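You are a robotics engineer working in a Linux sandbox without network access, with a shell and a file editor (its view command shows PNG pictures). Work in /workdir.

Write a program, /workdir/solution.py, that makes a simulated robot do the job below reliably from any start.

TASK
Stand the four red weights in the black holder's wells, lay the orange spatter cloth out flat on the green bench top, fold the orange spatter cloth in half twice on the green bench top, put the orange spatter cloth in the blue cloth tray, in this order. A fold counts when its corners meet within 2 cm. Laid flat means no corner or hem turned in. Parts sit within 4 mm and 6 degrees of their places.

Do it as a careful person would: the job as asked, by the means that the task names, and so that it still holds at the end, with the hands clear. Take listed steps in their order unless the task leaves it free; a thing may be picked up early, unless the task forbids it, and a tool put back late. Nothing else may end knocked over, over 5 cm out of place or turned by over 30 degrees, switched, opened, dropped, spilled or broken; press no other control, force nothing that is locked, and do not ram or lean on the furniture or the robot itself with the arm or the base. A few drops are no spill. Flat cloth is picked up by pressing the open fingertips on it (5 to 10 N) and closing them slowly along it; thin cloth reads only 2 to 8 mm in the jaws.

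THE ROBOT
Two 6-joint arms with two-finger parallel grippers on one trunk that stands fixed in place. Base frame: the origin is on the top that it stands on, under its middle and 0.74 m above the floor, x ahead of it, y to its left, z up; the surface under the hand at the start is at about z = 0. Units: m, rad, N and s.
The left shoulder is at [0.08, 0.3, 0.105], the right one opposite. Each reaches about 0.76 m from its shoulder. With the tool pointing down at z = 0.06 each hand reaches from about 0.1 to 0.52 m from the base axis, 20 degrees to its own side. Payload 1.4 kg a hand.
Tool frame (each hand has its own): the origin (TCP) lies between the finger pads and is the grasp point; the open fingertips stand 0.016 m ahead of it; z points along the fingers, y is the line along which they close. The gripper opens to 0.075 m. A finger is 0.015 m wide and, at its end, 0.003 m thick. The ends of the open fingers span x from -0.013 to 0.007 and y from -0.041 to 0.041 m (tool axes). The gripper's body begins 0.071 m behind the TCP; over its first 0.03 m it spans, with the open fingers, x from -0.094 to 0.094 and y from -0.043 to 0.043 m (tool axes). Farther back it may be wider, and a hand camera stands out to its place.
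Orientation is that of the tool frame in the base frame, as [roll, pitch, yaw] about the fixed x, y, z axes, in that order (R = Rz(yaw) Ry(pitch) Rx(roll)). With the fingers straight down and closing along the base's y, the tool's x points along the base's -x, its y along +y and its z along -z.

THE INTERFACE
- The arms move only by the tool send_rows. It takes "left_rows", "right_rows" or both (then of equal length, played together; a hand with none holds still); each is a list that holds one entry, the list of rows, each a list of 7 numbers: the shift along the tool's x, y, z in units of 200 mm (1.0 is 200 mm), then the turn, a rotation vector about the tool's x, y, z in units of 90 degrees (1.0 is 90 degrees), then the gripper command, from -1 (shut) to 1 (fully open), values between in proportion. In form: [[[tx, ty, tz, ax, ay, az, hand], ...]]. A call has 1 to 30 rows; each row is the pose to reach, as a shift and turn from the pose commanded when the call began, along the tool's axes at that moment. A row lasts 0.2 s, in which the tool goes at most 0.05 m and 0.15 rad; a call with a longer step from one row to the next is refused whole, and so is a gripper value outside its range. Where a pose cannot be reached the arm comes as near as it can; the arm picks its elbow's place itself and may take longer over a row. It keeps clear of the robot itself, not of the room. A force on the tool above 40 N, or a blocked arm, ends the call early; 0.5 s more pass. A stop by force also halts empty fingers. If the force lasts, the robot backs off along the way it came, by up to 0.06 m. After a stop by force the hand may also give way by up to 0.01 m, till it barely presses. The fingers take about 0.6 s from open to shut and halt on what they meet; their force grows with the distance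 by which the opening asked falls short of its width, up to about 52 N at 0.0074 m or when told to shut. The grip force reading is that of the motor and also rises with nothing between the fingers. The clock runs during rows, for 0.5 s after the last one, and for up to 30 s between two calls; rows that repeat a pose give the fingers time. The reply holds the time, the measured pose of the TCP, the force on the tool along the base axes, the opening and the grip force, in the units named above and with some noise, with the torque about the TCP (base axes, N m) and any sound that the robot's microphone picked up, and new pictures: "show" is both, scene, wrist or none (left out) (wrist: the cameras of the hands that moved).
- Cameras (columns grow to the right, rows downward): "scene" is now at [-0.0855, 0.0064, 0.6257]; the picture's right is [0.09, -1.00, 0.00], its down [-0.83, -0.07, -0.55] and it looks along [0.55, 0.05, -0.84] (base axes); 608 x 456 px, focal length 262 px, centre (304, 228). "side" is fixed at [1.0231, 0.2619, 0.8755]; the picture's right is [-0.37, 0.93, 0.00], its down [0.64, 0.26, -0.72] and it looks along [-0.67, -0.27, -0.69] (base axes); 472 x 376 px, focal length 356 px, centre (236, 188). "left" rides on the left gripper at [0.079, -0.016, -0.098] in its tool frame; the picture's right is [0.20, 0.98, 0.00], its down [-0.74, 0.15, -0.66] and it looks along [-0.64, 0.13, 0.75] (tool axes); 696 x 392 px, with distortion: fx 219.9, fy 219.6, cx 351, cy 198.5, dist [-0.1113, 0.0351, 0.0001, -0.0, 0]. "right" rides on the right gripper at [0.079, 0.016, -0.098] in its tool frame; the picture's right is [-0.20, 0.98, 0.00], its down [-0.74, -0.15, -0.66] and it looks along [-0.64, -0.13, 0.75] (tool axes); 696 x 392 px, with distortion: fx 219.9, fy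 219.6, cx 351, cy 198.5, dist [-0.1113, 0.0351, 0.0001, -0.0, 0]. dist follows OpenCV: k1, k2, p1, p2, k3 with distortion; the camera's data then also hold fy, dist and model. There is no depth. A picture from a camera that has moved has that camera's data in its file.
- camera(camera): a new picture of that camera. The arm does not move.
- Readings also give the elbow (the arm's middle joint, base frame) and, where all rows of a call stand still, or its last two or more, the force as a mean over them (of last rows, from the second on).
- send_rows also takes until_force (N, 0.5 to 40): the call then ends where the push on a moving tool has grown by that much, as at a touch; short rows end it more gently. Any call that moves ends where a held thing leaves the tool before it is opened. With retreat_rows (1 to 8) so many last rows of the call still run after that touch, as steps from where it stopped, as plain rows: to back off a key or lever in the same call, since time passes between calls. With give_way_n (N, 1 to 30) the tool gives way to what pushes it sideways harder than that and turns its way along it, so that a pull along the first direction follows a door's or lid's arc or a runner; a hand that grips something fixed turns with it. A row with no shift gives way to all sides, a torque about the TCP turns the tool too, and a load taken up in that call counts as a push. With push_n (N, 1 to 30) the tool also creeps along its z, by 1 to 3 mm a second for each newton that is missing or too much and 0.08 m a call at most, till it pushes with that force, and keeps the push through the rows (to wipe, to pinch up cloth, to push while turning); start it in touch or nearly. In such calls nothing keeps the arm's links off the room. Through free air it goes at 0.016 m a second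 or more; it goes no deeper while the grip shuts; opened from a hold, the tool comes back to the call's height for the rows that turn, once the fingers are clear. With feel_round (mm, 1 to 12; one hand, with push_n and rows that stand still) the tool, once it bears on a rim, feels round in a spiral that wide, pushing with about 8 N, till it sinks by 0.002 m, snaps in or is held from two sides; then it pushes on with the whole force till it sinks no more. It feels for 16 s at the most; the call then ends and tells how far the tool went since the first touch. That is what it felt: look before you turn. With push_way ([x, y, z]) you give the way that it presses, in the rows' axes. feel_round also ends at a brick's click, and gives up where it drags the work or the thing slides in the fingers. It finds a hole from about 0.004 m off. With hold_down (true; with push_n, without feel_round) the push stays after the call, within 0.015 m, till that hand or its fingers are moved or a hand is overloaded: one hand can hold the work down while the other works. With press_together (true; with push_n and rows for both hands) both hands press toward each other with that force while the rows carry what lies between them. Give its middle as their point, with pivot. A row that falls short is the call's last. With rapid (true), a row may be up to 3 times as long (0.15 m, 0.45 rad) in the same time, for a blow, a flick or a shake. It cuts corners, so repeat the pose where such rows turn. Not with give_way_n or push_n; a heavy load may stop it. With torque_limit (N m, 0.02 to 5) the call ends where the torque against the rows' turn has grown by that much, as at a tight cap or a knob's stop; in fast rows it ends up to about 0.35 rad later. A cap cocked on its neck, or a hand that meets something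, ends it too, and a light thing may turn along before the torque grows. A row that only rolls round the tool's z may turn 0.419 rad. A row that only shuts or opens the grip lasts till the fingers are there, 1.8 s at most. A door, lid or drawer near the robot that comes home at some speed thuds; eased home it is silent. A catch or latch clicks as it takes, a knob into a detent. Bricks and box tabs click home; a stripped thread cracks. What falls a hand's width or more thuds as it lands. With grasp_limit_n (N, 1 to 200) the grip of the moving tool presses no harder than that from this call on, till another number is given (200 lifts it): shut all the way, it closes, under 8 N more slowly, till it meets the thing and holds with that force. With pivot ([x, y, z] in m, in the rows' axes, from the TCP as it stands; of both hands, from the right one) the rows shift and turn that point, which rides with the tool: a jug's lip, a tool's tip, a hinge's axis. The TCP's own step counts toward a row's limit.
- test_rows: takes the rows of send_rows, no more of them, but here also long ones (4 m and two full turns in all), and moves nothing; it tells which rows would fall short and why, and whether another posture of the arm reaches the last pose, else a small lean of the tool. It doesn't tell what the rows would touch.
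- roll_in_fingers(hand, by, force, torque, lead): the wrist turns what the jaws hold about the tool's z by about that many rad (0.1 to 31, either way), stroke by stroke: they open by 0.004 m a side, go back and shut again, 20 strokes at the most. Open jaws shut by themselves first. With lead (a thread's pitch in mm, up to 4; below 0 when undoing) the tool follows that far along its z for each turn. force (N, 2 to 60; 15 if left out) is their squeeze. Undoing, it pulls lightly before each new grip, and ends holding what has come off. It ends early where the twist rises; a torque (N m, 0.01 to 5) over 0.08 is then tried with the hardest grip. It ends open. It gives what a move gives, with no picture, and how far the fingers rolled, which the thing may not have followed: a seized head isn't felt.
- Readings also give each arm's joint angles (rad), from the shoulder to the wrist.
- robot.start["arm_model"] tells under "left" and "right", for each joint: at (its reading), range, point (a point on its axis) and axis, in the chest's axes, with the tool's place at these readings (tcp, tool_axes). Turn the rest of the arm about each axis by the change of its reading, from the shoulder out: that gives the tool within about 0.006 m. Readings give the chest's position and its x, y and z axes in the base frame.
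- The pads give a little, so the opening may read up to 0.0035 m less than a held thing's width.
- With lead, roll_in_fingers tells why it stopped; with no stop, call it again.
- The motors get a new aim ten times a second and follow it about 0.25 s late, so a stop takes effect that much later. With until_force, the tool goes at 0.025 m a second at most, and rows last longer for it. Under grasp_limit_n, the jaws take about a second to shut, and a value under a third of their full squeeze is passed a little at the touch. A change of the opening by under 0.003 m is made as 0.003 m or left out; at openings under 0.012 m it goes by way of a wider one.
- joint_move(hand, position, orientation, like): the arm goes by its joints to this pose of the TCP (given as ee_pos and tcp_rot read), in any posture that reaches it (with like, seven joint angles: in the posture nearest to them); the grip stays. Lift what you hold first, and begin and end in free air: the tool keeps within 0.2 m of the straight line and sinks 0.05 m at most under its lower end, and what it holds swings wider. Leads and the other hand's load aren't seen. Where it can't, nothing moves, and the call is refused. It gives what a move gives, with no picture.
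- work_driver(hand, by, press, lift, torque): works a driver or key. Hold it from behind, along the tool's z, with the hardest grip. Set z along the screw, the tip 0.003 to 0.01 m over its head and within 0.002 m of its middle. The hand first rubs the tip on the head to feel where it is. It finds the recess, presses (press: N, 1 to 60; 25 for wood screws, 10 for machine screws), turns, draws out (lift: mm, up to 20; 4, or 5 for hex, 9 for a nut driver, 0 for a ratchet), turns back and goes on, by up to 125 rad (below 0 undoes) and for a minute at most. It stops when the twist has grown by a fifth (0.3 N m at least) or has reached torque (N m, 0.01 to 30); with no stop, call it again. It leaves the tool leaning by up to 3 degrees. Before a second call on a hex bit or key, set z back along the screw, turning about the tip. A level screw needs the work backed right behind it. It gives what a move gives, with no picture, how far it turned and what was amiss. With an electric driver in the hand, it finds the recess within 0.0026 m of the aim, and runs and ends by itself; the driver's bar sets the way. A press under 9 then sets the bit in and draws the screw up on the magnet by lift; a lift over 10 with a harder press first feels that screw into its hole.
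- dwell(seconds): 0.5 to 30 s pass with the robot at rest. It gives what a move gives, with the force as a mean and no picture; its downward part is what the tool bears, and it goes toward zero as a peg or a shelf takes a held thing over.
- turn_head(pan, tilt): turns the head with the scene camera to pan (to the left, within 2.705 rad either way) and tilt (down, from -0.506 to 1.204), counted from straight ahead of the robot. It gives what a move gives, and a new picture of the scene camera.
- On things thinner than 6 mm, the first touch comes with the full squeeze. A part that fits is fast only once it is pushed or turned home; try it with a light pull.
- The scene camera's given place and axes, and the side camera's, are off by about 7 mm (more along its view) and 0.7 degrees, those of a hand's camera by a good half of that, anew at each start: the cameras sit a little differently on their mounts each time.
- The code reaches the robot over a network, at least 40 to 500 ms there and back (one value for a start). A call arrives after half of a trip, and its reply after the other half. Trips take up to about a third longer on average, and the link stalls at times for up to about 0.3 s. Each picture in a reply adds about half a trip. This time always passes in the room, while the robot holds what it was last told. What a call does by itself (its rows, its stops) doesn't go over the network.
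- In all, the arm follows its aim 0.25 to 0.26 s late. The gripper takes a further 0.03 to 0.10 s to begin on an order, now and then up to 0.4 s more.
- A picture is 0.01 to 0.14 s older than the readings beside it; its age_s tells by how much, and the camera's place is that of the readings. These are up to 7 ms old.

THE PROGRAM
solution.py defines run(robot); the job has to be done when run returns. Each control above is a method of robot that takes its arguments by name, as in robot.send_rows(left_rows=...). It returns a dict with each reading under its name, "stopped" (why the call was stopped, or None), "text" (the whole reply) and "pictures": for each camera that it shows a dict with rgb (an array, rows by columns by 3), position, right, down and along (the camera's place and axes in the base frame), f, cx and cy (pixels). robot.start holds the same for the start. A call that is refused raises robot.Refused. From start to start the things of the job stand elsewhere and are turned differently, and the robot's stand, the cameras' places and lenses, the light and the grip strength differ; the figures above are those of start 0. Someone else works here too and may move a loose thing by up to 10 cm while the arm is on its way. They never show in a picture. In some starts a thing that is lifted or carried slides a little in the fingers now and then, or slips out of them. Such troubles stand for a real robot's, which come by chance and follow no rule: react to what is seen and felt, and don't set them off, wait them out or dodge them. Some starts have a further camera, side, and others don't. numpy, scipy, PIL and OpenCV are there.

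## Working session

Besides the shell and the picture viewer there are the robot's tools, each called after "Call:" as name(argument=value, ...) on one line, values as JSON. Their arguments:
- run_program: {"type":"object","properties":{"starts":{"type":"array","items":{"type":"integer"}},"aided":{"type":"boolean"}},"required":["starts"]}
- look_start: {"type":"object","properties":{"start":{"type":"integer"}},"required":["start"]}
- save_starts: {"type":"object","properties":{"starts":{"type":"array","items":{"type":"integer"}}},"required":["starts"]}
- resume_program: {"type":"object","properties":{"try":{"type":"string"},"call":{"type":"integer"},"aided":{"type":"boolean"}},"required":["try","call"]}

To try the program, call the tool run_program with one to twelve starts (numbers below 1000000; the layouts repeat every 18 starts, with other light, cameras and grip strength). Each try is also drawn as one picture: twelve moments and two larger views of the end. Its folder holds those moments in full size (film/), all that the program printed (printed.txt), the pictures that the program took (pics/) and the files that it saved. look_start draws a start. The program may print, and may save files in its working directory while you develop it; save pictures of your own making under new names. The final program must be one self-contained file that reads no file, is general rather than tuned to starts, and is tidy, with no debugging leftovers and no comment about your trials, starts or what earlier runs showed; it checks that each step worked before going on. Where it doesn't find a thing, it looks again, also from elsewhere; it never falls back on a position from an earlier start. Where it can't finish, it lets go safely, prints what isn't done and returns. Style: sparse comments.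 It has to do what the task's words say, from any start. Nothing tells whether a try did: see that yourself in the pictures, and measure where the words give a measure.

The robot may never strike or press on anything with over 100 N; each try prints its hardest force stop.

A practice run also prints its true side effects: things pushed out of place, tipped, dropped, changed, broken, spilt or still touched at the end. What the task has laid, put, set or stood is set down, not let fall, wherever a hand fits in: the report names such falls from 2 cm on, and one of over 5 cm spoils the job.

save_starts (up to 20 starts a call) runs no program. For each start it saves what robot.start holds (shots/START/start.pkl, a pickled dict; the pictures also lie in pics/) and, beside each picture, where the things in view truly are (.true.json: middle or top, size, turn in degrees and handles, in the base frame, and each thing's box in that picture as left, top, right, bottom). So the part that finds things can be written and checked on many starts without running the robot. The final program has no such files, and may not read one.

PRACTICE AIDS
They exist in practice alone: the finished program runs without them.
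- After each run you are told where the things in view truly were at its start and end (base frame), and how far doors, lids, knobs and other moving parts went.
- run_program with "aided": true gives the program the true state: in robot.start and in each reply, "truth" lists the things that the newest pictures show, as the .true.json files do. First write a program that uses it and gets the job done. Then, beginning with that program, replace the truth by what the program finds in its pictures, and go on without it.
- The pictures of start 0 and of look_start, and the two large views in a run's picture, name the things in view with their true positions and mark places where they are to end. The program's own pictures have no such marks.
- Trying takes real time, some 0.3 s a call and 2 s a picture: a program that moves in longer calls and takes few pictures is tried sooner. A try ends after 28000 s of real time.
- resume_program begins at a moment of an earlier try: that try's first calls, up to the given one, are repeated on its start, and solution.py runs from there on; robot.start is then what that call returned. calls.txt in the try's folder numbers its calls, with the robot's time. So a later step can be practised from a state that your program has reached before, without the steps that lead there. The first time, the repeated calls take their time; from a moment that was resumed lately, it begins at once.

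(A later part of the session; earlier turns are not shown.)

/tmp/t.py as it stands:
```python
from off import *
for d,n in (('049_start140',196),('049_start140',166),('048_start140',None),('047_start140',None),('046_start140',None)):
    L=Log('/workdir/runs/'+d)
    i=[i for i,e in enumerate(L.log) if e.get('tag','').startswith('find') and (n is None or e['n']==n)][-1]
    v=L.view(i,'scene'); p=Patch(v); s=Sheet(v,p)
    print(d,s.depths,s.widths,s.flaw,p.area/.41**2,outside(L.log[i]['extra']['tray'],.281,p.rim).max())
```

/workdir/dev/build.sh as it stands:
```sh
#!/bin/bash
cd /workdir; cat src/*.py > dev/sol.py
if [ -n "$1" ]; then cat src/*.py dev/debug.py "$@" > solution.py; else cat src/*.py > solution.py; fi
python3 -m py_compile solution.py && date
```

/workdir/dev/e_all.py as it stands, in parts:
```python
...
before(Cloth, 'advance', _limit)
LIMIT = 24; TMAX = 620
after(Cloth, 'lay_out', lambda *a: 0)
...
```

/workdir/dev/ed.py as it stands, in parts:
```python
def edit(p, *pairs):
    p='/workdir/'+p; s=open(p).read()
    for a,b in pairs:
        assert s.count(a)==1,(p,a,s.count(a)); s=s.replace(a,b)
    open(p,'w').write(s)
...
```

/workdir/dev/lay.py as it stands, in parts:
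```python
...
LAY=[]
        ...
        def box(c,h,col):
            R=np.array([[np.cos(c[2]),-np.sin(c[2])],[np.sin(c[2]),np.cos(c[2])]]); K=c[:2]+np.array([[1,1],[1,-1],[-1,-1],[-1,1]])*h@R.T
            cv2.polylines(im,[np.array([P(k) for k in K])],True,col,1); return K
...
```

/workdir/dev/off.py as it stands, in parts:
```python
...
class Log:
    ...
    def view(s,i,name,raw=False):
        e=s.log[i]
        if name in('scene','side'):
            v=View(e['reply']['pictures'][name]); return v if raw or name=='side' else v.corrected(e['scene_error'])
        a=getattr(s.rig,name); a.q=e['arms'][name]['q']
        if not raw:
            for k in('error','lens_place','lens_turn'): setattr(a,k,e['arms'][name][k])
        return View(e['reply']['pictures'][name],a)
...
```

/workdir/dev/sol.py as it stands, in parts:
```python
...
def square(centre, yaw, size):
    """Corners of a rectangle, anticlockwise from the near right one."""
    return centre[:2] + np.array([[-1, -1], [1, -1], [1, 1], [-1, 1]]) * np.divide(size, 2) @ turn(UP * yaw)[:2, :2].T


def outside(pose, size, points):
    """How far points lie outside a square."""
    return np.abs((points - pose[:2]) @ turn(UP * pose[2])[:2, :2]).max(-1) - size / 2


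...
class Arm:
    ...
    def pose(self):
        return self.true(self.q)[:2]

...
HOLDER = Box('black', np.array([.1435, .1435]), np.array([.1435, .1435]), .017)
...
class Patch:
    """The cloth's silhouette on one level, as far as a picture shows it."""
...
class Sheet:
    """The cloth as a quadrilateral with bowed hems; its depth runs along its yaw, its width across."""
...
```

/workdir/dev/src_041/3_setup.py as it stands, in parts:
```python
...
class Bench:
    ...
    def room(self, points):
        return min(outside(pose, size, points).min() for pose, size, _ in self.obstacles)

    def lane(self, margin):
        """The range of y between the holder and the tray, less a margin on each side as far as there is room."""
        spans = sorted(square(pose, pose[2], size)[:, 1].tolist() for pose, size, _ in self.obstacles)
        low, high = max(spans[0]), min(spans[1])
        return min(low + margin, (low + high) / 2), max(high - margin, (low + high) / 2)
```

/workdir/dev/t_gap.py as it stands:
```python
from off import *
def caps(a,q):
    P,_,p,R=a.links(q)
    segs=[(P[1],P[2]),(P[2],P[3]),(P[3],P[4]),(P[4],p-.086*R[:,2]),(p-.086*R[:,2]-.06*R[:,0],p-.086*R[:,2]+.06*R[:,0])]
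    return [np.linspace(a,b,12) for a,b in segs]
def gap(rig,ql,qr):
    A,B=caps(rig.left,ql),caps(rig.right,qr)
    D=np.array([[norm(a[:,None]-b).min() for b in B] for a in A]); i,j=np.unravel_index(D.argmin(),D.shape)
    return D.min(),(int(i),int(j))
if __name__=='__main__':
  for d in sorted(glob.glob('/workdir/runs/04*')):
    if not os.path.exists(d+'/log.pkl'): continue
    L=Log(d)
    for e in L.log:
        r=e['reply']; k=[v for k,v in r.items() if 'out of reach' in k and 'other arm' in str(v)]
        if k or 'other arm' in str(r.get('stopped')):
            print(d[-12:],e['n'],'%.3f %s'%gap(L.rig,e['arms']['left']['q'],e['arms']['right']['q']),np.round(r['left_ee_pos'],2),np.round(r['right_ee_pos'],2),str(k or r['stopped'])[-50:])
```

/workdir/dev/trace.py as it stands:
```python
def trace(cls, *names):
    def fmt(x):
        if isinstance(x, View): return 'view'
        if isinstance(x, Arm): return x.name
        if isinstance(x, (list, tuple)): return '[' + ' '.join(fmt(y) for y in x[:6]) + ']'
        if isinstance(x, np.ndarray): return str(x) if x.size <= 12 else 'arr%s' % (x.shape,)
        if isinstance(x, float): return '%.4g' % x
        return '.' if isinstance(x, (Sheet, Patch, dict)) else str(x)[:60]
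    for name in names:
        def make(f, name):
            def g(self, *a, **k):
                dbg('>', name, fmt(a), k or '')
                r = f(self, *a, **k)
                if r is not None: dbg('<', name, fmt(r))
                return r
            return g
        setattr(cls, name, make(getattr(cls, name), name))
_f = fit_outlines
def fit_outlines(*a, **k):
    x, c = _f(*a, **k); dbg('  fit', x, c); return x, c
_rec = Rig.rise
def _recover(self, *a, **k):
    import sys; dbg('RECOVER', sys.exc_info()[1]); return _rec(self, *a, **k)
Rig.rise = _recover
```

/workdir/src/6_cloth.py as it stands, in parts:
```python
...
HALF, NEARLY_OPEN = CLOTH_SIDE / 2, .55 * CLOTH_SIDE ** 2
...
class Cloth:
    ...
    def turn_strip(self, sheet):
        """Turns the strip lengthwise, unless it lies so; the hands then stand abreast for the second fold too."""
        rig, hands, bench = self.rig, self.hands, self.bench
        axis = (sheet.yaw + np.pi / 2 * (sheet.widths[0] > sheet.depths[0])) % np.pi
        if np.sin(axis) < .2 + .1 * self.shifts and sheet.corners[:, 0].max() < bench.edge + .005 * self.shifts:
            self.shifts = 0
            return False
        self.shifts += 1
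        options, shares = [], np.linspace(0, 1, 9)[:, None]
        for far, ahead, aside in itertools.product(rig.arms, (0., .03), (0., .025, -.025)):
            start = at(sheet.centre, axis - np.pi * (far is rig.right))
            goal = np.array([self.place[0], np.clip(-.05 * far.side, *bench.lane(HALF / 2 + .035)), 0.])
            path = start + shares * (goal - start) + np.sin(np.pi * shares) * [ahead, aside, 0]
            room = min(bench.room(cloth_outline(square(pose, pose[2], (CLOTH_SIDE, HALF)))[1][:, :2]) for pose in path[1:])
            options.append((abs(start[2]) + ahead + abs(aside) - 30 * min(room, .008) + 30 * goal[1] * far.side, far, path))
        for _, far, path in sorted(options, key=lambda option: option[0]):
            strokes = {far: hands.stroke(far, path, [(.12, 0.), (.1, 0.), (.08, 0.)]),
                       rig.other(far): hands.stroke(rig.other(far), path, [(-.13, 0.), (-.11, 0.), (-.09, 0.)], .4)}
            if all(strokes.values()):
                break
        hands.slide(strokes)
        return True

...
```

```bash
cd /workdir/dev; cp /tmp/t.py t_tmp.py; python3 t_tmp.py; cat t_all.py; cat lay.py
```

```text
"""reach of all cloth steps on all layouts, against a fake robot"""
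from t_gap import *
from lay import LAY
import time
L=Log('/workdir/runs/032_start4'); rig=L.rig
for a in rig.arms: a.error[:]=0
worst=[0]
def call(name,**kw):
    for a in rig.arms: a.q=a.goal_q; a.width=W[0]
    rig.views={a:None for a in rig.arms}
    return {'stopped':None}
W=[.0025]
rig.call=call
_c=Arm.command
def command(self,p,R,press):
    worst[0]=max(worst[0],self.solve(p,R,self.goal_q,.03)[1]); r=_c(self,p,R,press); Q[self.name].append(self.goal_q); return r
Q={'left':[],'right':[]}; G=[(1,0)]
_m=Rig.move
def move(s,plans,*a,**k):
    for v in Q.values(): v.clear()
    _m(s,plans,*a,**k)
    if len(plans)==2: G[0]=min([G[0]]+[gap(rig,a,b) for a,b in zip(Q['left'],Q['right'])])
Rig.move=move
Arm.command=command
class S:
    def __init__(s,c,yaw,size):
        s.centre=np.array(c[:2]); s.yaw=yaw; s.corners=square(s.centre,s.yaw,size); s.bows=np.zeros(4); s.depths=np.full(2,size[0]); s.widths=np.full(2,size[1])
    def drift(s,*a): return np.zeros(2)
    def turned_in(s,*a): return 0
last=[0]; _s=Hands.stroke; info=['']
def stroke(s,arm,path,spots,*a):
    last[0]=path; P=_s(s,arm,path,spots,*a)
    if P:
        sp=(P[0][0]-path[0][:2])@turn(UP*path[0][2])[:2,:2]
        info[0]+=' %s(%.0f,%.0f)h%.1f..%.1f l%.1f'%(arm.name[0],*(1000*sp),bearing(-P[0][1][:,0]),bearing(-P[-1][1][:,0]),max(np.arccos(-R[2,2]) for _,R in P))
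    else: info[0]+=' x'
    return P
Hands.stroke=stroke
for k in map(int,sys.argv[1:]) if sys.argv[1:] else range(18):
    b=Bench(rig); b.holder,b.tray,b.edge=np.array(LAY[k]['holder']),np.array(LAY[k]['tray']),LAY[k]['far']-.005; b.holder_arm,b.tray_arm=rig.right,rig.left; b.survey=lambda:None
    for a in rig.arms: a.obstacles=b.obstacles
    c=Cloth(rig,b); out=['%d'%k]; t=time.time()
    def do(n,f):
        rig.park(*rig.arms); worst[0]=0; info[0]=''; G[0]=(1,0)
        try: f(); out.append(n+info[0]+(' gap %.3f%s'%G[0] if G[0][0]<.135 else '')+(' MISS %.3f'%worst[0] if worst[0]>.002 else ''))
        except Stopped as e: out.append(n+' !'+str(e))
    W[0]=.0025
    do('back',lambda:c.draw(at(c.place+[.1,0],0),at(c.place-[.015,0],0)))
    do('F1',lambda:c.fold(S(c.place,0,(.41,.41))))
    do('turn',lambda:c.turn_strip(S([b.edge-.175,c.place[1]],0,(.205,.415))))
    P=last[0]; out.append('room %.3f'%min(b.room(cloth_outline(square(p,p[2],(.41,.205)))[1][:,:2]) for p in P)); c.shifts=0
    do('F2',lambda:c.fold(S(P[-1],0,(.41,.205))))
    do('line',lambda:c.line_up(S([b.edge-.175,P[-1][1]],0,(.205,.205))))
    P=last[0]; W[0]=.011; s=S(P[-1],nearest_side(P[-1][2],0),(.205,.205))
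    do('stow',lambda:(c.line_up(s) and print('again'),c.stow(s)))
    print(' | '.join(out),'%.0fs'%(time.time()-t),flush=True)
import json,glob,numpy as np
LAY=[]
for s in range(18):
    T={}
    for f in glob.glob(f'/workdir/shots/{s}/pics/*.true.json'):
        for t in json.load(open(f))['things']: T[t['name']]=t
    tr=T['cloth tray']; b=[t for n,t in T.items() if 'bench' in n][0]
    LAY.append(dict(tray=np.r_[tr['top'][:2],np.radians(tr['yaw'])],holder=np.r_[np.add(b['top'][:2],[.075,-.36]),0],far=b['top'][0]+.36))
if __name__=='__main__':
    import cv2
    ims=[]
    for s,l in enumerate(LAY):
        im=np.full((260,420,3),255,np.uint8); P=lambda p:(int(240-p[1]*330),int(225-p[0]*330))
        def box(c,h,col):
            R=np.array([[np.cos(c[2]),-np.sin(c[2])],[np.sin(c[2]),np.cos(c[2])]]); K=c[:2]+np.array([[1,1],[1,-1],[-1,-1],[-1,1]])*h@R.T
            cv2.polylines(im,[np.array([P(k) for k in K])],True,col,1); return K
        K=box(l['tray'],.14,(255,0,0)); H=box(l['holder'],.072,(0,0,0)); lo,hi=H[:,1].max(),K[:,1].min()
        box(np.array([l['far']-.225,(lo+hi)/2,0]),.205,(0,128,255)); cv2.line(im,P([l['far'],.7]),P([l['far'],-.5]),(0,150,0))
        for y in(-.3,0,.3): cv2.circle(im,P([.06*(y!=0),y]),16,(99,99,99))
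        cv2.putText(im,'%d lane %.2f..%.2f w%.2f mid %.2f'%(s,lo,hi,hi-lo,(lo+hi)/2),(4,14),0,.5,(0,0,0)); ims.append(im)
    cv2.imwrite('/workdir/view/a.png',np.vstack([np.hstack((ims+[im*0]*2)[k:k+4]) for k in range(0,20,4)]))Traceback (most recent call last):
  File "/workdir/dev/t_tmp.py", line 4, in <module>
    i=[i for i,e in enumerate(L.log) if e.get('tag','').startswith('find') and (n is None or e['n']==n)][-1]
      ~~~~~~~~~~~~~~~~~~~~~~~~~~~~~~~~~~~~~~~~~~~~~~~~~~~~~~~~~~~~~~~~~~~~~~~~~~~~~~~~~~~~~~~~~~~~~~~~~~^^^^
IndexError: list index out of range
```

```bash
cd /workdir/dev; cat > t_tmp.py <<'EOF'
from off import *
from lay import LAY
for d,n in (('049_start140',196),('049_start140',166),('046_start140',None)):
    L=Log('/workdir/runs/'+d)
    i=[i for i,e in enumerate(L.log) if 'extra' in e and (n is None or e['n']==n)][-1]
    v=L.view(i,'scene'); p=Patch(v); s=Sheet(v,p)
    print(d,s.depths,s.widths,s.flaw,p.area/.41**2,outside(L.log[i]['extra']['tray'],.281,p.rim).max())
for k,l in enumerate(LAY):
    K=square(l['tray'],l['tray'][2],.281); H=square(l['holder'],0,.1435)
    print(k,l['holder'],l['tray'],l['far'],'lane %.3f %.3f'%(H[:,1].max(),K[:,1].min()))
EOF
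python3 t_tmp.py
```

```text
049_start140 [0.2104 0.2087] [0.2096 0.2109] 0.016069323637840905 0.23171921475312318 -0.02024352184753747
049_start140 [0.2239 0.2136] [0.1968 0.2164] 0.009758323577558209 0.25986912552052355 0.26222906600445606
046_start140 [0.2169 0.2247] [0.1882 0.1869] 0.01567059371439065 0.21082688875669248 -0.0172237944623774
0 [ 0.31 -0.36  0.  ] [0.287  0.364  1.5882] 0.595 lane -0.288 0.221
1 [ 0.31 -0.31  0.  ] [0.263  0.353  1.5882] 0.595 lane -0.238 0.210
2 [ 0.31 -0.31  0.  ] [0.286  0.501  1.6581] 0.595 lane -0.238 0.349
3 [ 0.26 -0.36  0.  ] [0.323  0.399  1.7628] 0.5449999999999999 lane -0.288 0.234
4 [ 0.31 -0.36  0.  ] [0.325  0.366  2.0769] 0.595 lane -0.288 0.175
5 [ 0.31 -0.41  0.  ] [0.339  0.357  1.2217] 0.595 lane -0.338 0.177
6 [ 0.31 -0.11  0.  ] [0.274  0.555  1.8326] 0.595 lane -0.038 0.383
7 [ 0.31 -0.31  0.  ] [0.32   0.396  1.4486] 0.595 lane -0.238 0.239
8 [ 0.31 -0.31  0.  ] [0.377  0.435  1.0472] 0.595 lane -0.238 0.243
9 [ 0.31 -0.31  0.  ] [0.351  0.439  1.5708] 0.595 lane -0.238 0.298
10 [ 0.31 -0.31  0.  ] [0.293  0.488  1.3439] 0.595 lane -0.238 0.319
11 [ 0.26 -0.36  0.  ] [0.357  0.269  1.6232] 0.5449999999999999 lane -0.288 0.121
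12 [ 0.31 -0.31  0.  ] [0.334  0.397  2.0071] 0.595 lane -0.238 0.210
13 [ 0.31 -0.31  0.  ] [0.295  0.495  1.9024] 0.595 lane -0.238 0.316
14 [ 0.31 -0.41  0.  ] [0.33   0.337  1.1694] 0.595 lane -0.338 0.153
15 [ 0.31 -0.31  0.  ] [0.36   0.459  1.3265] 0.595 lane -0.238 0.289
16 [ 0.31 -0.31  0.  ] [0.318  0.458  1.6057] 0.595 lane -0.238 0.313
17 [ 0.31 -0.31  0.  ] [0.389  0.381  1.0821] 0.595 lane -0.238 0.191
```

```bash
cd /workdir/dev; cat > /tmp/p.py <<'EOF'
from ed import *
edit('src/3_setup.py', ('''    def lane(self, margin):
        """The range of y between the holder and the tray, less a margin on each side as far as there is room."""
        spans = sorted(square(pose, pose[2], size)[:, 1].tolist() for pose, size, _ in self.obstacles)
''', '''    def lane(self, margin, more_at_holder=0.):
        """The range of y between the holder and the tray, less a margin on each side as far as there is room."""
        spans = sorted(square(pose, pose[2], box.top + 2 * more_at_holder * (box is HOLDER))[:, 1].tolist() for box, pose in self.boxes)
'''))
edit('src/6_cloth.py', ("*bench.lane(HALF / 2 + .035))", "*bench.lane(HALF / 2 + .035, .1))"))
EOF
PYTHONPATH=. python3 /tmp/p.py; ./build.sh; python3 t_all.py 1 2 6 7 11 12 17 2>&1 | tail -30
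```

```text
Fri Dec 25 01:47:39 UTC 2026
1 | back l(-155,110)h-0.0..-0.0 l0.0 r(-155,-110)h-0.0..-0.0 l0.0 | F1 | turn r(120,-0)h-0.3..1.3 l0.5 l(-130,0)h-1.5..0.1 l0.4 | room 0.003 | F2 gap 0.118(4, 4) | line l(0,0)h0.1..-1.5 l0.0 | stow 2s
2 | back l(-155,110)h-0.0..-0.0 l0.0 r(-155,-110)h-0.0..-0.0 l0.0 | F1 | turn r(120,-0)h-0.2..1.3 l0.5 l(-130,0)h-1.4..0.1 l0.4 | room 0.027 | F2 gap 0.118(4, 4) | line l(0,0)h0.2..-1.3 l0.0 | stow 2s
6 | back l(-130,110)h-0.0..-0.0 l0.2 r(-155,-110)h-0.0..-0.0 l0.0 | F1 | turn x l(-130,0)h-0.9..0.7 l0.4 r(80,-0)h-0.4..1.2 l0.7 l(-130,0)h-0.9..0.7 l0.4 | room -0.003 | F2 gap 0.118(4, 4) | line l(0,0)h0.4..-0.9 l0.0 | stow 6s
7 | back l(-155,110)h-0.0..-0.0 l0.0 r(-155,-110)h-0.0..-0.0 l0.0 | F1 | turn r(120,-0)h-0.3..1.3 l0.5 l(-130,0)h-1.5..0.1 l0.4 | room 0.011 | F2 gap 0.118(4, 4) | line l(0,0)h0.2..-1.5 l0.0 | stow 2s
11 | back l(-155,160)h-0.0..-0.0 l0.0 r(-155,-60)h-0.0..-0.0 l0.0 | F1 | turn l(120,0)h0.1..-1.5 l0.3 r(-110,-0)h0.9..-0.7 l0.4 gap 0.130(1, 2) | room -0.015 | F2 gap 0.118(4, 4) | line l(0,0)h-0.1..-1.6 l0.1 | stow 2s
12 | back l(-155,110)h-0.0..-0.0 l0.0 r(-155,-110)h-0.0..-0.0 l0.0 | F1 | turn r(120,-0)h-0.3..1.3 l0.5 l(-130,0)h-1.5..0.1 l0.4 | room 0.003 | F2 gap 0.118(4, 4) | line l(0,0)h0.0..-1.1 l0.0 | stow 2s
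17 | back l(-155,110)h-0.0..-0.0 l0.0 r(-155,-110)h-0.0..-0.0 l0.0 | F1 | turn r(120,-0)h-0.3..1.3 l0.5 l(-130,0)h-1.5..0.1 l0.4 | room -0.005 | F2 gap 0.118(4, 4) | line l(0,0)h0.4..-1.7 l0.0 | stow 2s
```

```bash
cd /workdir; sed -i 's/^LIMIT = 24; TMAX = 620/LIMIT = 30; TMAX = 720/' dev/e_all.py; dev/build.sh dev/trace.py dev/e_all.py
```

```text
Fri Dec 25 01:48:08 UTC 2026
```

Call:
run_program(starts=[144,145,146,147,148,149,150,151,152,153,154,155], aided=true)

```text
start 144: the program ran to its end; ended at 589 s after 206 calls; force stops 0; side effects: none; picture: runs/050_start144/film.png
truly, at the start (base frame, m): red cloth weight middle [0.548, -0.45, 0.023], turned 55.0 degrees; red cloth weight middle [0.45, -0.443, 0.023], turned -7.0 degrees; red cloth weight middle [0.445, -0.352, 0.023], turned 62.0 degrees; red cloth weight middle [0.568, -0.256, 0.023], turned -40.0 degrees; orange spatter cloth middle [0.322, -0.056, 0.022], its own corners [[0.328, -0.189, 0.001], [0.403, -0.066, 0.002], [0.209, 0.06, 0.001], [0.334, -0.161, 0.05]], 19% lying open; green bench top top [0.235, 0.0, 0.0], turned 90.0 degrees; cloth tray top [0.287, 0.364, 0.004], turned 91.0 degrees; blue cloth tray middle [0.287, 0.364, 0.015], turned 91.0 degrees
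truly, at the end (base frame, m): red cloth weight middle [0.347, -0.397, 0.028], turned 54.0 degrees; red cloth weight middle [0.273, -0.396, 0.028], turned -11.0 degrees; red cloth weight middle [0.273, -0.323, 0.028], turned 61.0 degrees; red cloth weight middle [0.346, -0.324, 0.028], turned -49.0 degrees; orange spatter cloth middle [0.288, 0.373, 0.006], its own corners [[0.387, 0.273, 0.006], [0.382, 0.29, 0.007], [0.383, 0.279, 0.001], [0.383, 0.277, 0.004]], 22% lying open; green bench top top [0.235, 0.0, 0.0], turned 90.0 degrees; cloth tray top [0.286, 0.604, 0.004], turned 90.0 degrees; blue cloth tray middle [0.286, 0.604, 0.015], turned 90.0 degrees
Done.

start 145: the program ran to its end; ended at 801 s after 311 calls; force stops 0; side effects: none; picture: runs/050_start145/film.png
truly, at the start (base frame, m): red cloth weight middle [0.499, -0.192, 0.023], turned -36.0 degrees; red cloth weight middle [0.557, -0.262, 0.023], turned 120.0 degrees; red cloth weight middle [0.412, -0.509, 0.023], turned 145.0 degrees; red cloth weight middle [0.473, -0.312, 0.023], turned -109.0 degrees; orange spatter cloth middle [0.394, 0.073, 0.024], its own corners [[0.401, -0.055, 0.001], [0.475, 0.066, 0.004], [0.268, 0.187, 0.001], [0.388, -0.025, 0.05]], 17% lying open; green bench top top [0.235, 0.05, 0.0], turned 90.0 degrees; cloth tray top [0.263, 0.353, 0.004], turned 91.0 degrees; blue cloth tray middle [0.263, 0.353, 0.015], turned 91.0 degrees
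truly, at the end (base frame, m): red cloth weight middle [0.274, -0.346, 0.028], turned -62.0 degrees; red cloth weight middle [0.347, -0.346, 0.028], turned 107.0 degrees; red cloth weight middle [0.347, -0.273, 0.028], turned 177.0 degrees; red cloth weight middle [0.272, -0.273, 0.028], turned -101.0 degrees; orange spatter cloth middle [0.492, 0.012, -0.011], its own corners [[0.6, -0.195, -0.08], [0.633, 0.113, -0.113], [0.398, 0.112, 0.001], [0.298, -0.13, 0.019]], 63% lying open; green bench top top [0.235, 0.05, 0.0], turned 90.0 degrees; cloth tray top [0.263, 0.353, 0.004], turned 91.0 degrees; blue cloth tray middle [0.263, 0.353, 0.015], turned 91.0 degrees
Stopped: debug limit. Not done: spread the cloth, fold it twice and put it in the tray.

start 146: the program ran to its end; ended at 916 s after 331 calls; force stops 1, the hardest at 40 N; side effects: none; picture: runs/050_start146/film.png
truly, at the start (base frame, m): red cloth weight middle [0.511, -0.335, 0.023], turned -71.0 degrees; red cloth weight middle [0.439, -0.447, 0.023], turned -56.0 degrees; red cloth weight middle [0.495, -0.203, 0.023], turned 44.0 degrees; red cloth weight middle [0.425, -0.185, 0.023], turned -167.0 degrees; orange spatter cloth middle [0.365, -0.035, 0.02], its own corners [[0.427, -0.138, 0.001], [0.432, 0.008, 0.001], [0.202, 0.011, 0.001], [0.389, -0.151, 0.024]], 19% lying open; green bench top top [0.235, 0.05, 0.0], turned 90.0 degrees; cloth tray top [0.286, 0.501, 0.004], turned 95.0 degrees; blue cloth tray middle [0.286, 0.501, 0.015], turned 95.0 degrees
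truly, at the end (base frame, m): red cloth weight middle [0.346, -0.346, 0.028], turned -75.0 degrees; red cloth weight middle [0.272, -0.346, 0.028], turned -49.0 degrees; red cloth weight middle [0.346, -0.273, 0.028], turned 38.0 degrees; red cloth weight middle [0.273, -0.274, 0.028], turned -177.0 degrees; orange spatter cloth middle [0.467, 0.004, -0.007], its own corners [[0.291, 0.228, 0.004], [0.254, -0.186, 0.001], [0.599, -0.207, -0.059], [0.61, 0.188, -0.096]], 82% lying open; green bench top top [0.235, 0.05, 0.0], turned 90.0 degrees; cloth tray top [0.286, 0.501, 0.004], turned 95.0 degrees; blue cloth tray middle [0.286, 0.501, 0.015], turned 95.0 degrees
Stopped: debug limit. Not done: spread the cloth, fold it twice and put it in the tray.

start 147: the program ran to its end; ended at 724 s after 276 calls; force stops 0; side effects: none; picture: runs/050_start147/film.png
truly, at the start (base frame, m): red cloth weight middle [0.286, -0.239, 0.023], turned -122.0 degrees; red cloth weight middle [0.351, -0.572, 0.023], turned -141.0 degrees; red cloth weight middle [0.381, -0.317, 0.023], turned -116.0 degrees; red cloth weight middle [0.278, -0.536, 0.023], turned -156.0 degrees; orange spatter cloth middle [0.331, -0.029, 0.023], its own corners [[0.314, -0.159, 0.001], [0.412, -0.056, 0.002], [0.227, 0.111, 0.001], [0.318, -0.126, 0.032]], 19% lying open; green bench top top [0.185, 0.0, 0.0], turned 90.0 degrees; cloth tray top [0.323, 0.399, 0.004], turned 101.0 degrees; blue cloth tray middle [0.323, 0.399, 0.015], turned 101.0 degrees
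truly, at the end (base frame, m): red cloth weight middle [0.222, -0.323, 0.028], turned -174.0 degrees; red cloth weight middle [0.296, -0.397, 0.028], turned -121.0 degrees; red cloth weight middle [0.296, -0.324, 0.028], turned -119.0 degrees; red cloth weight middle [0.222, -0.397, 0.028], turned -168.0 degrees; orange spatter cloth middle [0.367, 0.0, 0.002], its own corners [[0.463, -0.21, 0.002], [0.465, -0.202, 0.005], [0.46, 0.204, 0.02], [0.468, 0.206, 0.001]], 50% lying open; green bench top top [0.185, 0.0, 0.0], turned 90.0 degrees; cloth tray top [0.323, 0.399, 0.004], turned 101.0 degrees; blue cloth tray middle [0.323, 0.399, 0.015], turned 101.0 degrees
Stopped: debug limit. Not done: spread the cloth, fold it twice and put it in the tray.

start 148: the program ran to its end; ended at 742 s after 268 calls; force stops 0; side effects: none; picture: runs/050_start148/film.png
truly, at the start (base frame, m): red cloth weight middle [0.549, -0.44, 0.023], turned 17.0 degrees; red cloth weight middle [0.456, -0.284, 0.023], turned -47.0 degrees; red cloth weight middle [0.447, -0.485, 0.023], turned 80.0 degrees; red cloth weight middle [0.358, -0.237, 0.023], turned -52.0 degrees; orange spatter cloth middle [0.274, 0.051, 0.023], its own corners [[0.292, -0.084, 0.001], [0.354, 0.044, 0.005], [0.164, 0.094, 0.001], [0.285, -0.023, 0.044]], 18% lying open; green bench top top [0.235, 0.0, 0.0], turned 90.0 degrees; cloth tray top [0.325, 0.366, 0.004], turned 119.0 degrees; blue cloth tray middle [0.325, 0.366, 0.015], turned 119.0 degrees
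truly, at the end (base frame, m): red cloth weight middle [0.346, -0.397, 0.028], turned 14.0 degrees; red cloth weight middle [0.274, -0.397, 0.028], turned -73.0 degrees; red cloth weight middle [0.346, -0.323, 0.028], turned 101.0 degrees; red cloth weight middle [0.272, -0.324, 0.028], turned -69.0 degrees; orange spatter cloth middle [0.361, -0.058, 0.002], its own corners [[0.572, -0.152, 0.001], [0.158, -0.16, 0.001], [0.155, -0.158, 0.005], [0.569, -0.151, 0.003]], 50% lying open; green bench top top [0.235, 0.0, 0.0], turned 90.0 degrees; cloth tray top [0.325, 0.366, 0.004], turned 119.0 degrees; blue cloth tray middle [0.325, 0.366, 0.015], turned 119.0 degrees
Stopped: debug limit. Not done: spread the cloth, fold it twice and put it in the tray.

start 149: the program ran to its end; ended at 878 s after 327 calls; force stops 0; side effects: none; picture: runs/050_start149/film.png
truly, at the start (base frame, m): red cloth weight middle [0.529, -0.487, 0.023], turned 61.0 degrees; red cloth weight middle [0.424, -0.319, 0.023], turned 14.0 degrees; red cloth weight middle [0.55, -0.339, 0.023], turned -96.0 degrees; red cloth weight middle [0.447, -0.489, 0.023], turned -85.0 degrees; orange spatter cloth middle [0.267, -0.036, 0.022], its own corners [[0.352, -0.146, 0.001], [0.344, 0.004, 0.001], [0.099, -0.026, 0.001], [0.316, -0.149, 0.002]], 20% lying open; green bench top top [0.235, -0.05, 0.0], turned 90.0 degrees; cloth tray top [0.339, 0.357, 0.004], turned 70.0 degrees; blue cloth tray middle [0.339, 0.357, 0.015], turned 70.0 degrees
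truly, at the end (base frame, m): red cloth weight middle [0.346, -0.448, 0.028], turned 53.0 degrees; red cloth weight middle [0.274, -0.374, 0.028], turned -2.0 degrees; red cloth weight middle [0.346, -0.374, 0.028], turned -105.0 degrees; red cloth weight middle [0.272, -0.447, 0.028], turned -93.0 degrees; orange spatter cloth middle [0.507, -0.031, -0.018], its own corners [[0.363, 0.104, 0.007], [0.288, -0.178, 0.013], [0.608, -0.273, -0.081], [0.632, 0.12, -0.148]], 63% lying open; green bench top top [0.235, -0.05, 0.0], turned 90.0 degrees; cloth tray top [0.339, 0.357, 0.004], turned 70.0 degrees; blue cloth tray middle [0.339, 0.357, 0.015], turned 70.0 degrees
Stopped: debug limit. Not done: spread the cloth, fold it twice and put it in the tray.

start 150: the program ran to its end; ended at 755 s after 271 calls; force stops 0; side effects: none; picture: runs/050_start150/film.png
truly, at the start (base frame, m): red cloth weight middle [0.449, -0.206, 0.023], turned -71.0 degrees; red cloth weight middle [0.51, -0.119, 0.023], turned 10.0 degrees; red cloth weight middle [0.441, -0.109, 0.023], turned 30.0 degrees; red cloth weight middle [0.529, -0.019, 0.023], turned -167.0 degrees; orange spatter cloth middle [0.38, 0.248, 0.023], its own corners [[0.424, 0.125, 0.001], [0.463, 0.265, 0.001], [0.233, 0.319, 0.001], [0.421, 0.141, 0.027]], 16% lying open; green bench top top [0.235, 0.25, 0.0], turned 90.0 degrees; cloth tray top [0.274, 0.555, 0.004], turned 105.0 degrees; blue cloth tray middle [0.274, 0.555, 0.015], turned 105.0 degrees
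truly, at the end (base frame, m): red cloth weight middle [0.272, -0.147, 0.028], turned -48.0 degrees; red cloth weight middle [0.346, -0.146, 0.028], turned 16.0 degrees; red cloth weight middle [0.273, -0.074, 0.028], turned 51.0 degrees; red cloth weight middle [0.348, -0.072, 0.028], turned -158.0 degrees; orange spatter cloth middle [0.371, 0.214, 0.014], its own corners [[0.233, 0.09, 0.014], [0.459, 0.152, 0.002], [0.237, 0.332, 0.015], [0.409, 0.182, 0.001]], 23% lying open; green bench top top [0.235, 0.25, 0.0], turned 90.0 degrees; cloth tray top [0.274, 0.555, 0.004], turned 105.0 degrees; blue cloth tray middle [0.274, 0.555, 0.015], turned 105.0 degrees
Stopped: debug limit. Not done: spread the cloth, fold it twice and put it in the tray.

start 151: the program ran to its end; ended at 723 s after 240 calls; force stops 0; side effects: none; picture: runs/050_start151/film.png
truly, at the start (base frame, m): red cloth weight middle [0.454, -0.185, 0.023], turned 54.0 degrees; red cloth weight middle [0.527, -0.259, 0.023], turned 67.0 degrees; red cloth weight middle [0.444, -0.403, 0.023], turned 132.0 degrees; red cloth weight middle [0.426, -0.304, 0.023], turned -68.0 degrees; orange spatter cloth middle [0.355, 0.066, 0.023], its own corners [[0.346, -0.069, 0.001], [0.438, 0.031, 0.001], [0.247, 0.183, 0.001], [0.323, -0.029, 0.036]], 18% lying open; green bench top top [0.235, 0.05, 0.0], turned 90.0 degrees; cloth tray top [0.32, 0.396, 0.004], turned 83.0 degrees; blue cloth tray middle [0.32, 0.396, 0.015], turned 83.0 degrees
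truly, at the end (base frame, m): red cloth weight middle [0.346, -0.347, 0.028], turned 30.0 degrees; red cloth weight middle [0.347, -0.273, 0.028], turned 39.0 degrees; red cloth weight middle [0.272, -0.274, 0.028], turned 153.0 degrees; red cloth weight middle [0.273, -0.347, 0.028], turned -80.0 degrees; orange spatter cloth middle [0.347, 0.032, 0.016], its own corners [[0.306, -0.055, 0.001], [0.501, 0.073, 0.003], [0.436, 0.133, 0.007], [0.214, 0.006, 0.002]], 23% lying open; green bench top top [0.235, 0.05, 0.0], turned 90.0 degrees; cloth tray top [0.32, 0.396, 0.004], turned 83.0 degrees; blue cloth tray middle [0.32, 0.396, 0.015], turned 83.0 degrees
Stopped: debug limit. Not done: spread the cloth, fold it twice and put it in the tray.

start 152: the program ran to its end; ended at 905 s after 355 calls; force stops 0; side effects: none; picture: runs/050_start152/film.png
truly, at the start (base frame, m): red cloth weight middle [0.511, -0.265, 0.023], turned -124.0 degrees; red cloth weight middle [0.497, -0.357, 0.023], turned 36.0 degrees; red cloth weight middle [0.529, -0.193, 0.023], turned -121.0 degrees; red cloth weight middle [0.393, -0.461, 0.023], turned 165.0 degrees; orange spatter cloth middle [0.367, 0.081, 0.022], its own corners [[0.417, -0.04, 0.001], [0.457, 0.091, 0.012], [0.239, 0.158, 0.001], [0.388, -0.015, 0.017]], 19% lying open; green bench top top [0.235, 0.05, 0.0], turned 90.0 degrees; cloth tray top [0.377, 0.435, 0.004], turned 60.0 degrees; blue cloth tray middle [0.377, 0.435, 0.015], turned 60.0 degrees
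truly, at the end (base frame, m): red cloth weight middle [0.346, -0.347, 0.028], turned -138.0 degrees; red cloth weight middle [0.272, -0.346, 0.028], turned 32.0 degrees; red cloth weight middle [0.346, -0.273, 0.028], turned -128.0 degrees; red cloth weight middle [0.273, -0.274, 0.028], turned -162.0 degrees; orange spatter cloth middle [0.508, 0.018, -0.021], its own corners [[0.377, 0.259, 0.009], [0.615, 0.167, -0.17], [0.598, -0.217, -0.081], [0.288, -0.139, 0.001]], 69% lying open; green bench top top [0.235, 0.05, 0.0], turned 90.0 degrees; cloth tray top [0.377, 0.435, 0.004], turned 60.0 degrees; blue cloth tray middle [0.377, 0.435, 0.015], turned 60.0 degrees
Stopped: debug limit. Not done: spread the cloth, fold it twice and put it in the tray.

start 153: the program ran to its end; ended at 780 s after 290 calls; force stops 0; side effects: none; picture: runs/050_start153/film.png
truly, at the start (base frame, m): red cloth weight middle [0.427, -0.332, 0.023], turned 91.0 degrees; red cloth weight middle [0.528, -0.212, 0.023], turned 21.0 degrees; red cloth weight middle [0.44, -0.185, 0.023], turned 156.0 degrees; red cloth weight middle [0.398, -0.455, 0.023], turned 24.0 degrees; orange spatter cloth middle [0.334, 0.025, 0.019], its own corners [[0.405, -0.088, 0.001], [0.427, 0.054, 0.001], [0.183, 0.065, 0.001], [0.342, -0.1, 0.001]], 21% lying open; green bench top top [0.235, 0.05, 0.0], turned 90.0 degrees; cloth tray top [0.351, 0.439, 0.004], turned 90.0 degrees; blue cloth tray middle [0.351, 0.439, 0.015], turned 90.0 degrees
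truly, at the end (base frame, m): red cloth weight middle [0.272, -0.346, 0.028], turned 83.0 degrees; red cloth weight middle [0.346, -0.272, 0.028], turned 17.0 degrees; red cloth weight middle [0.346, -0.347, 0.028], turned 131.0 degrees; red cloth weight middle [0.273, -0.274, 0.028], turned 55.0 degrees; orange spatter cloth middle [0.466, -0.007, -0.005], its own corners [[0.246, -0.185, 0.001], [0.311, 0.084, 0.013], [0.636, 0.134, -0.087], [0.596, -0.208, -0.053]], 74% lying open; green bench top top [0.235, 0.05, 0.0], turned 90.0 degrees; cloth tray top [0.351, 0.439, 0.004], turned 90.0 degrees; blue cloth tray middle [0.351, 0.439, 0.015], turned 90.0 degrees
Stopped: debug limit. Not done: spread the cloth, fold it twice and put it in the tray.

start 154: the program ran to its end; ended at 770 s after 282 calls; force stops 0; side effects: none; picture: runs/050_start154/film.png
truly, at the start (base frame, m): red cloth weight middle [0.502, -0.299, 0.023], turned 123.0 degrees; red cloth weight middle [0.449, -0.419, 0.023], turned -149.0 degrees; red cloth weight middle [0.462, -0.21, 0.023], turned -128.0 degrees; red cloth weight middle [0.575, -0.273, 0.023], turned -104.0 degrees; orange spatter cloth middle [0.287, 0.043, 0.025], its own corners [[0.295, -0.074, 0.001], [0.37, 0.043, 0.002], [0.18, 0.154, 0.001], [0.255, -0.074, 0.001]], 18% lying open; green bench top top [0.235, 0.05, 0.0], turned 90.0 degrees; cloth tray top [0.293, 0.488, 0.004], turned 77.0 degrees; blue cloth tray middle [0.293, 0.488, 0.015], turned 77.0 degrees
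truly, at the end (base frame, m): red cloth weight middle [0.346, -0.347, 0.028], turned 113.0 degrees; red cloth weight middle [0.272, -0.347, 0.028], turned -145.0 degrees; red cloth weight middle [0.272, -0.274, 0.028], turned -137.0 degrees; red cloth weight middle [0.346, -0.274, 0.028], turned -101.0 degrees; orange spatter cloth middle [0.412, 0.002, 0.003], its own corners [[0.505, -0.212, 0.001], [0.508, -0.198, 0.002], [0.504, 0.209, 0.003], [0.518, 0.203, 0.001]], 50% lying open; green bench top top [0.235, 0.05, 0.0], turned 90.0 degrees; cloth tray top [0.293, 0.488, 0.004], turned 77.0 degrees; blue cloth tray middle [0.293, 0.488, 0.015], turned 77.0 degrees
Stopped: debug limit. Not done: spread the cloth, fold it twice and put it in the tray.

start 155: the program ran to its end; ended at 762 s after 303 calls; force stops 0; side effects: none; picture: runs/050_start155/film.png
truly, at the start (base frame, m): red cloth weight middle [0.453, -0.339, 0.023], turned -57.0 degrees; red cloth weight middle [0.444, -0.246, 0.023], turned 156.0 degrees; red cloth weight middle [0.274, -0.233, 0.023], turned 61.0 degrees; red cloth weight middle [0.4, -0.439, 0.023], turned -140.0 degrees; orange spatter cloth middle [0.299, -0.006, 0.021], its own corners [[0.337, -0.127, 0.001], [0.397, 0.0, 0.003], [0.154, 0.066, 0.001], [0.306, -0.109, 0.003]], 20% lying open; green bench top top [0.185, 0.0, 0.0], turned 90.0 degrees; cloth tray top [0.357, 0.269, 0.004], turned 93.0 degrees; blue cloth tray middle [0.357, 0.269, 0.015], turned 93.0 degrees
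truly, at the end (base frame, m): red cloth weight middle [0.296, -0.396, 0.028], turned -74.0 degrees; red cloth weight middle [0.296, -0.323, 0.028], turned 143.0 degrees; red cloth weight middle [0.222, -0.396, 0.028], turned -15.0 degrees; red cloth weight middle [0.222, -0.324, 0.028], turned -70.0 degrees; orange spatter cloth middle [0.36, -0.081, 0.002], its own corners [[0.457, -0.289, 0.009], [0.457, -0.285, 0.011], [0.454, 0.129, 0.003], [0.456, 0.126, 0.001]], 50% lying open; green bench top top [0.185, 0.0, 0.0], turned 90.0 degrees; cloth tray top [0.357, 0.269, 0.004], turned 93.0 degrees; blue cloth tray middle [0.357, 0.269, 0.015], turned 93.0 degrees
Stopped: debug limit. Not done: spread the cloth, fold it twice and put it in the tray.
```

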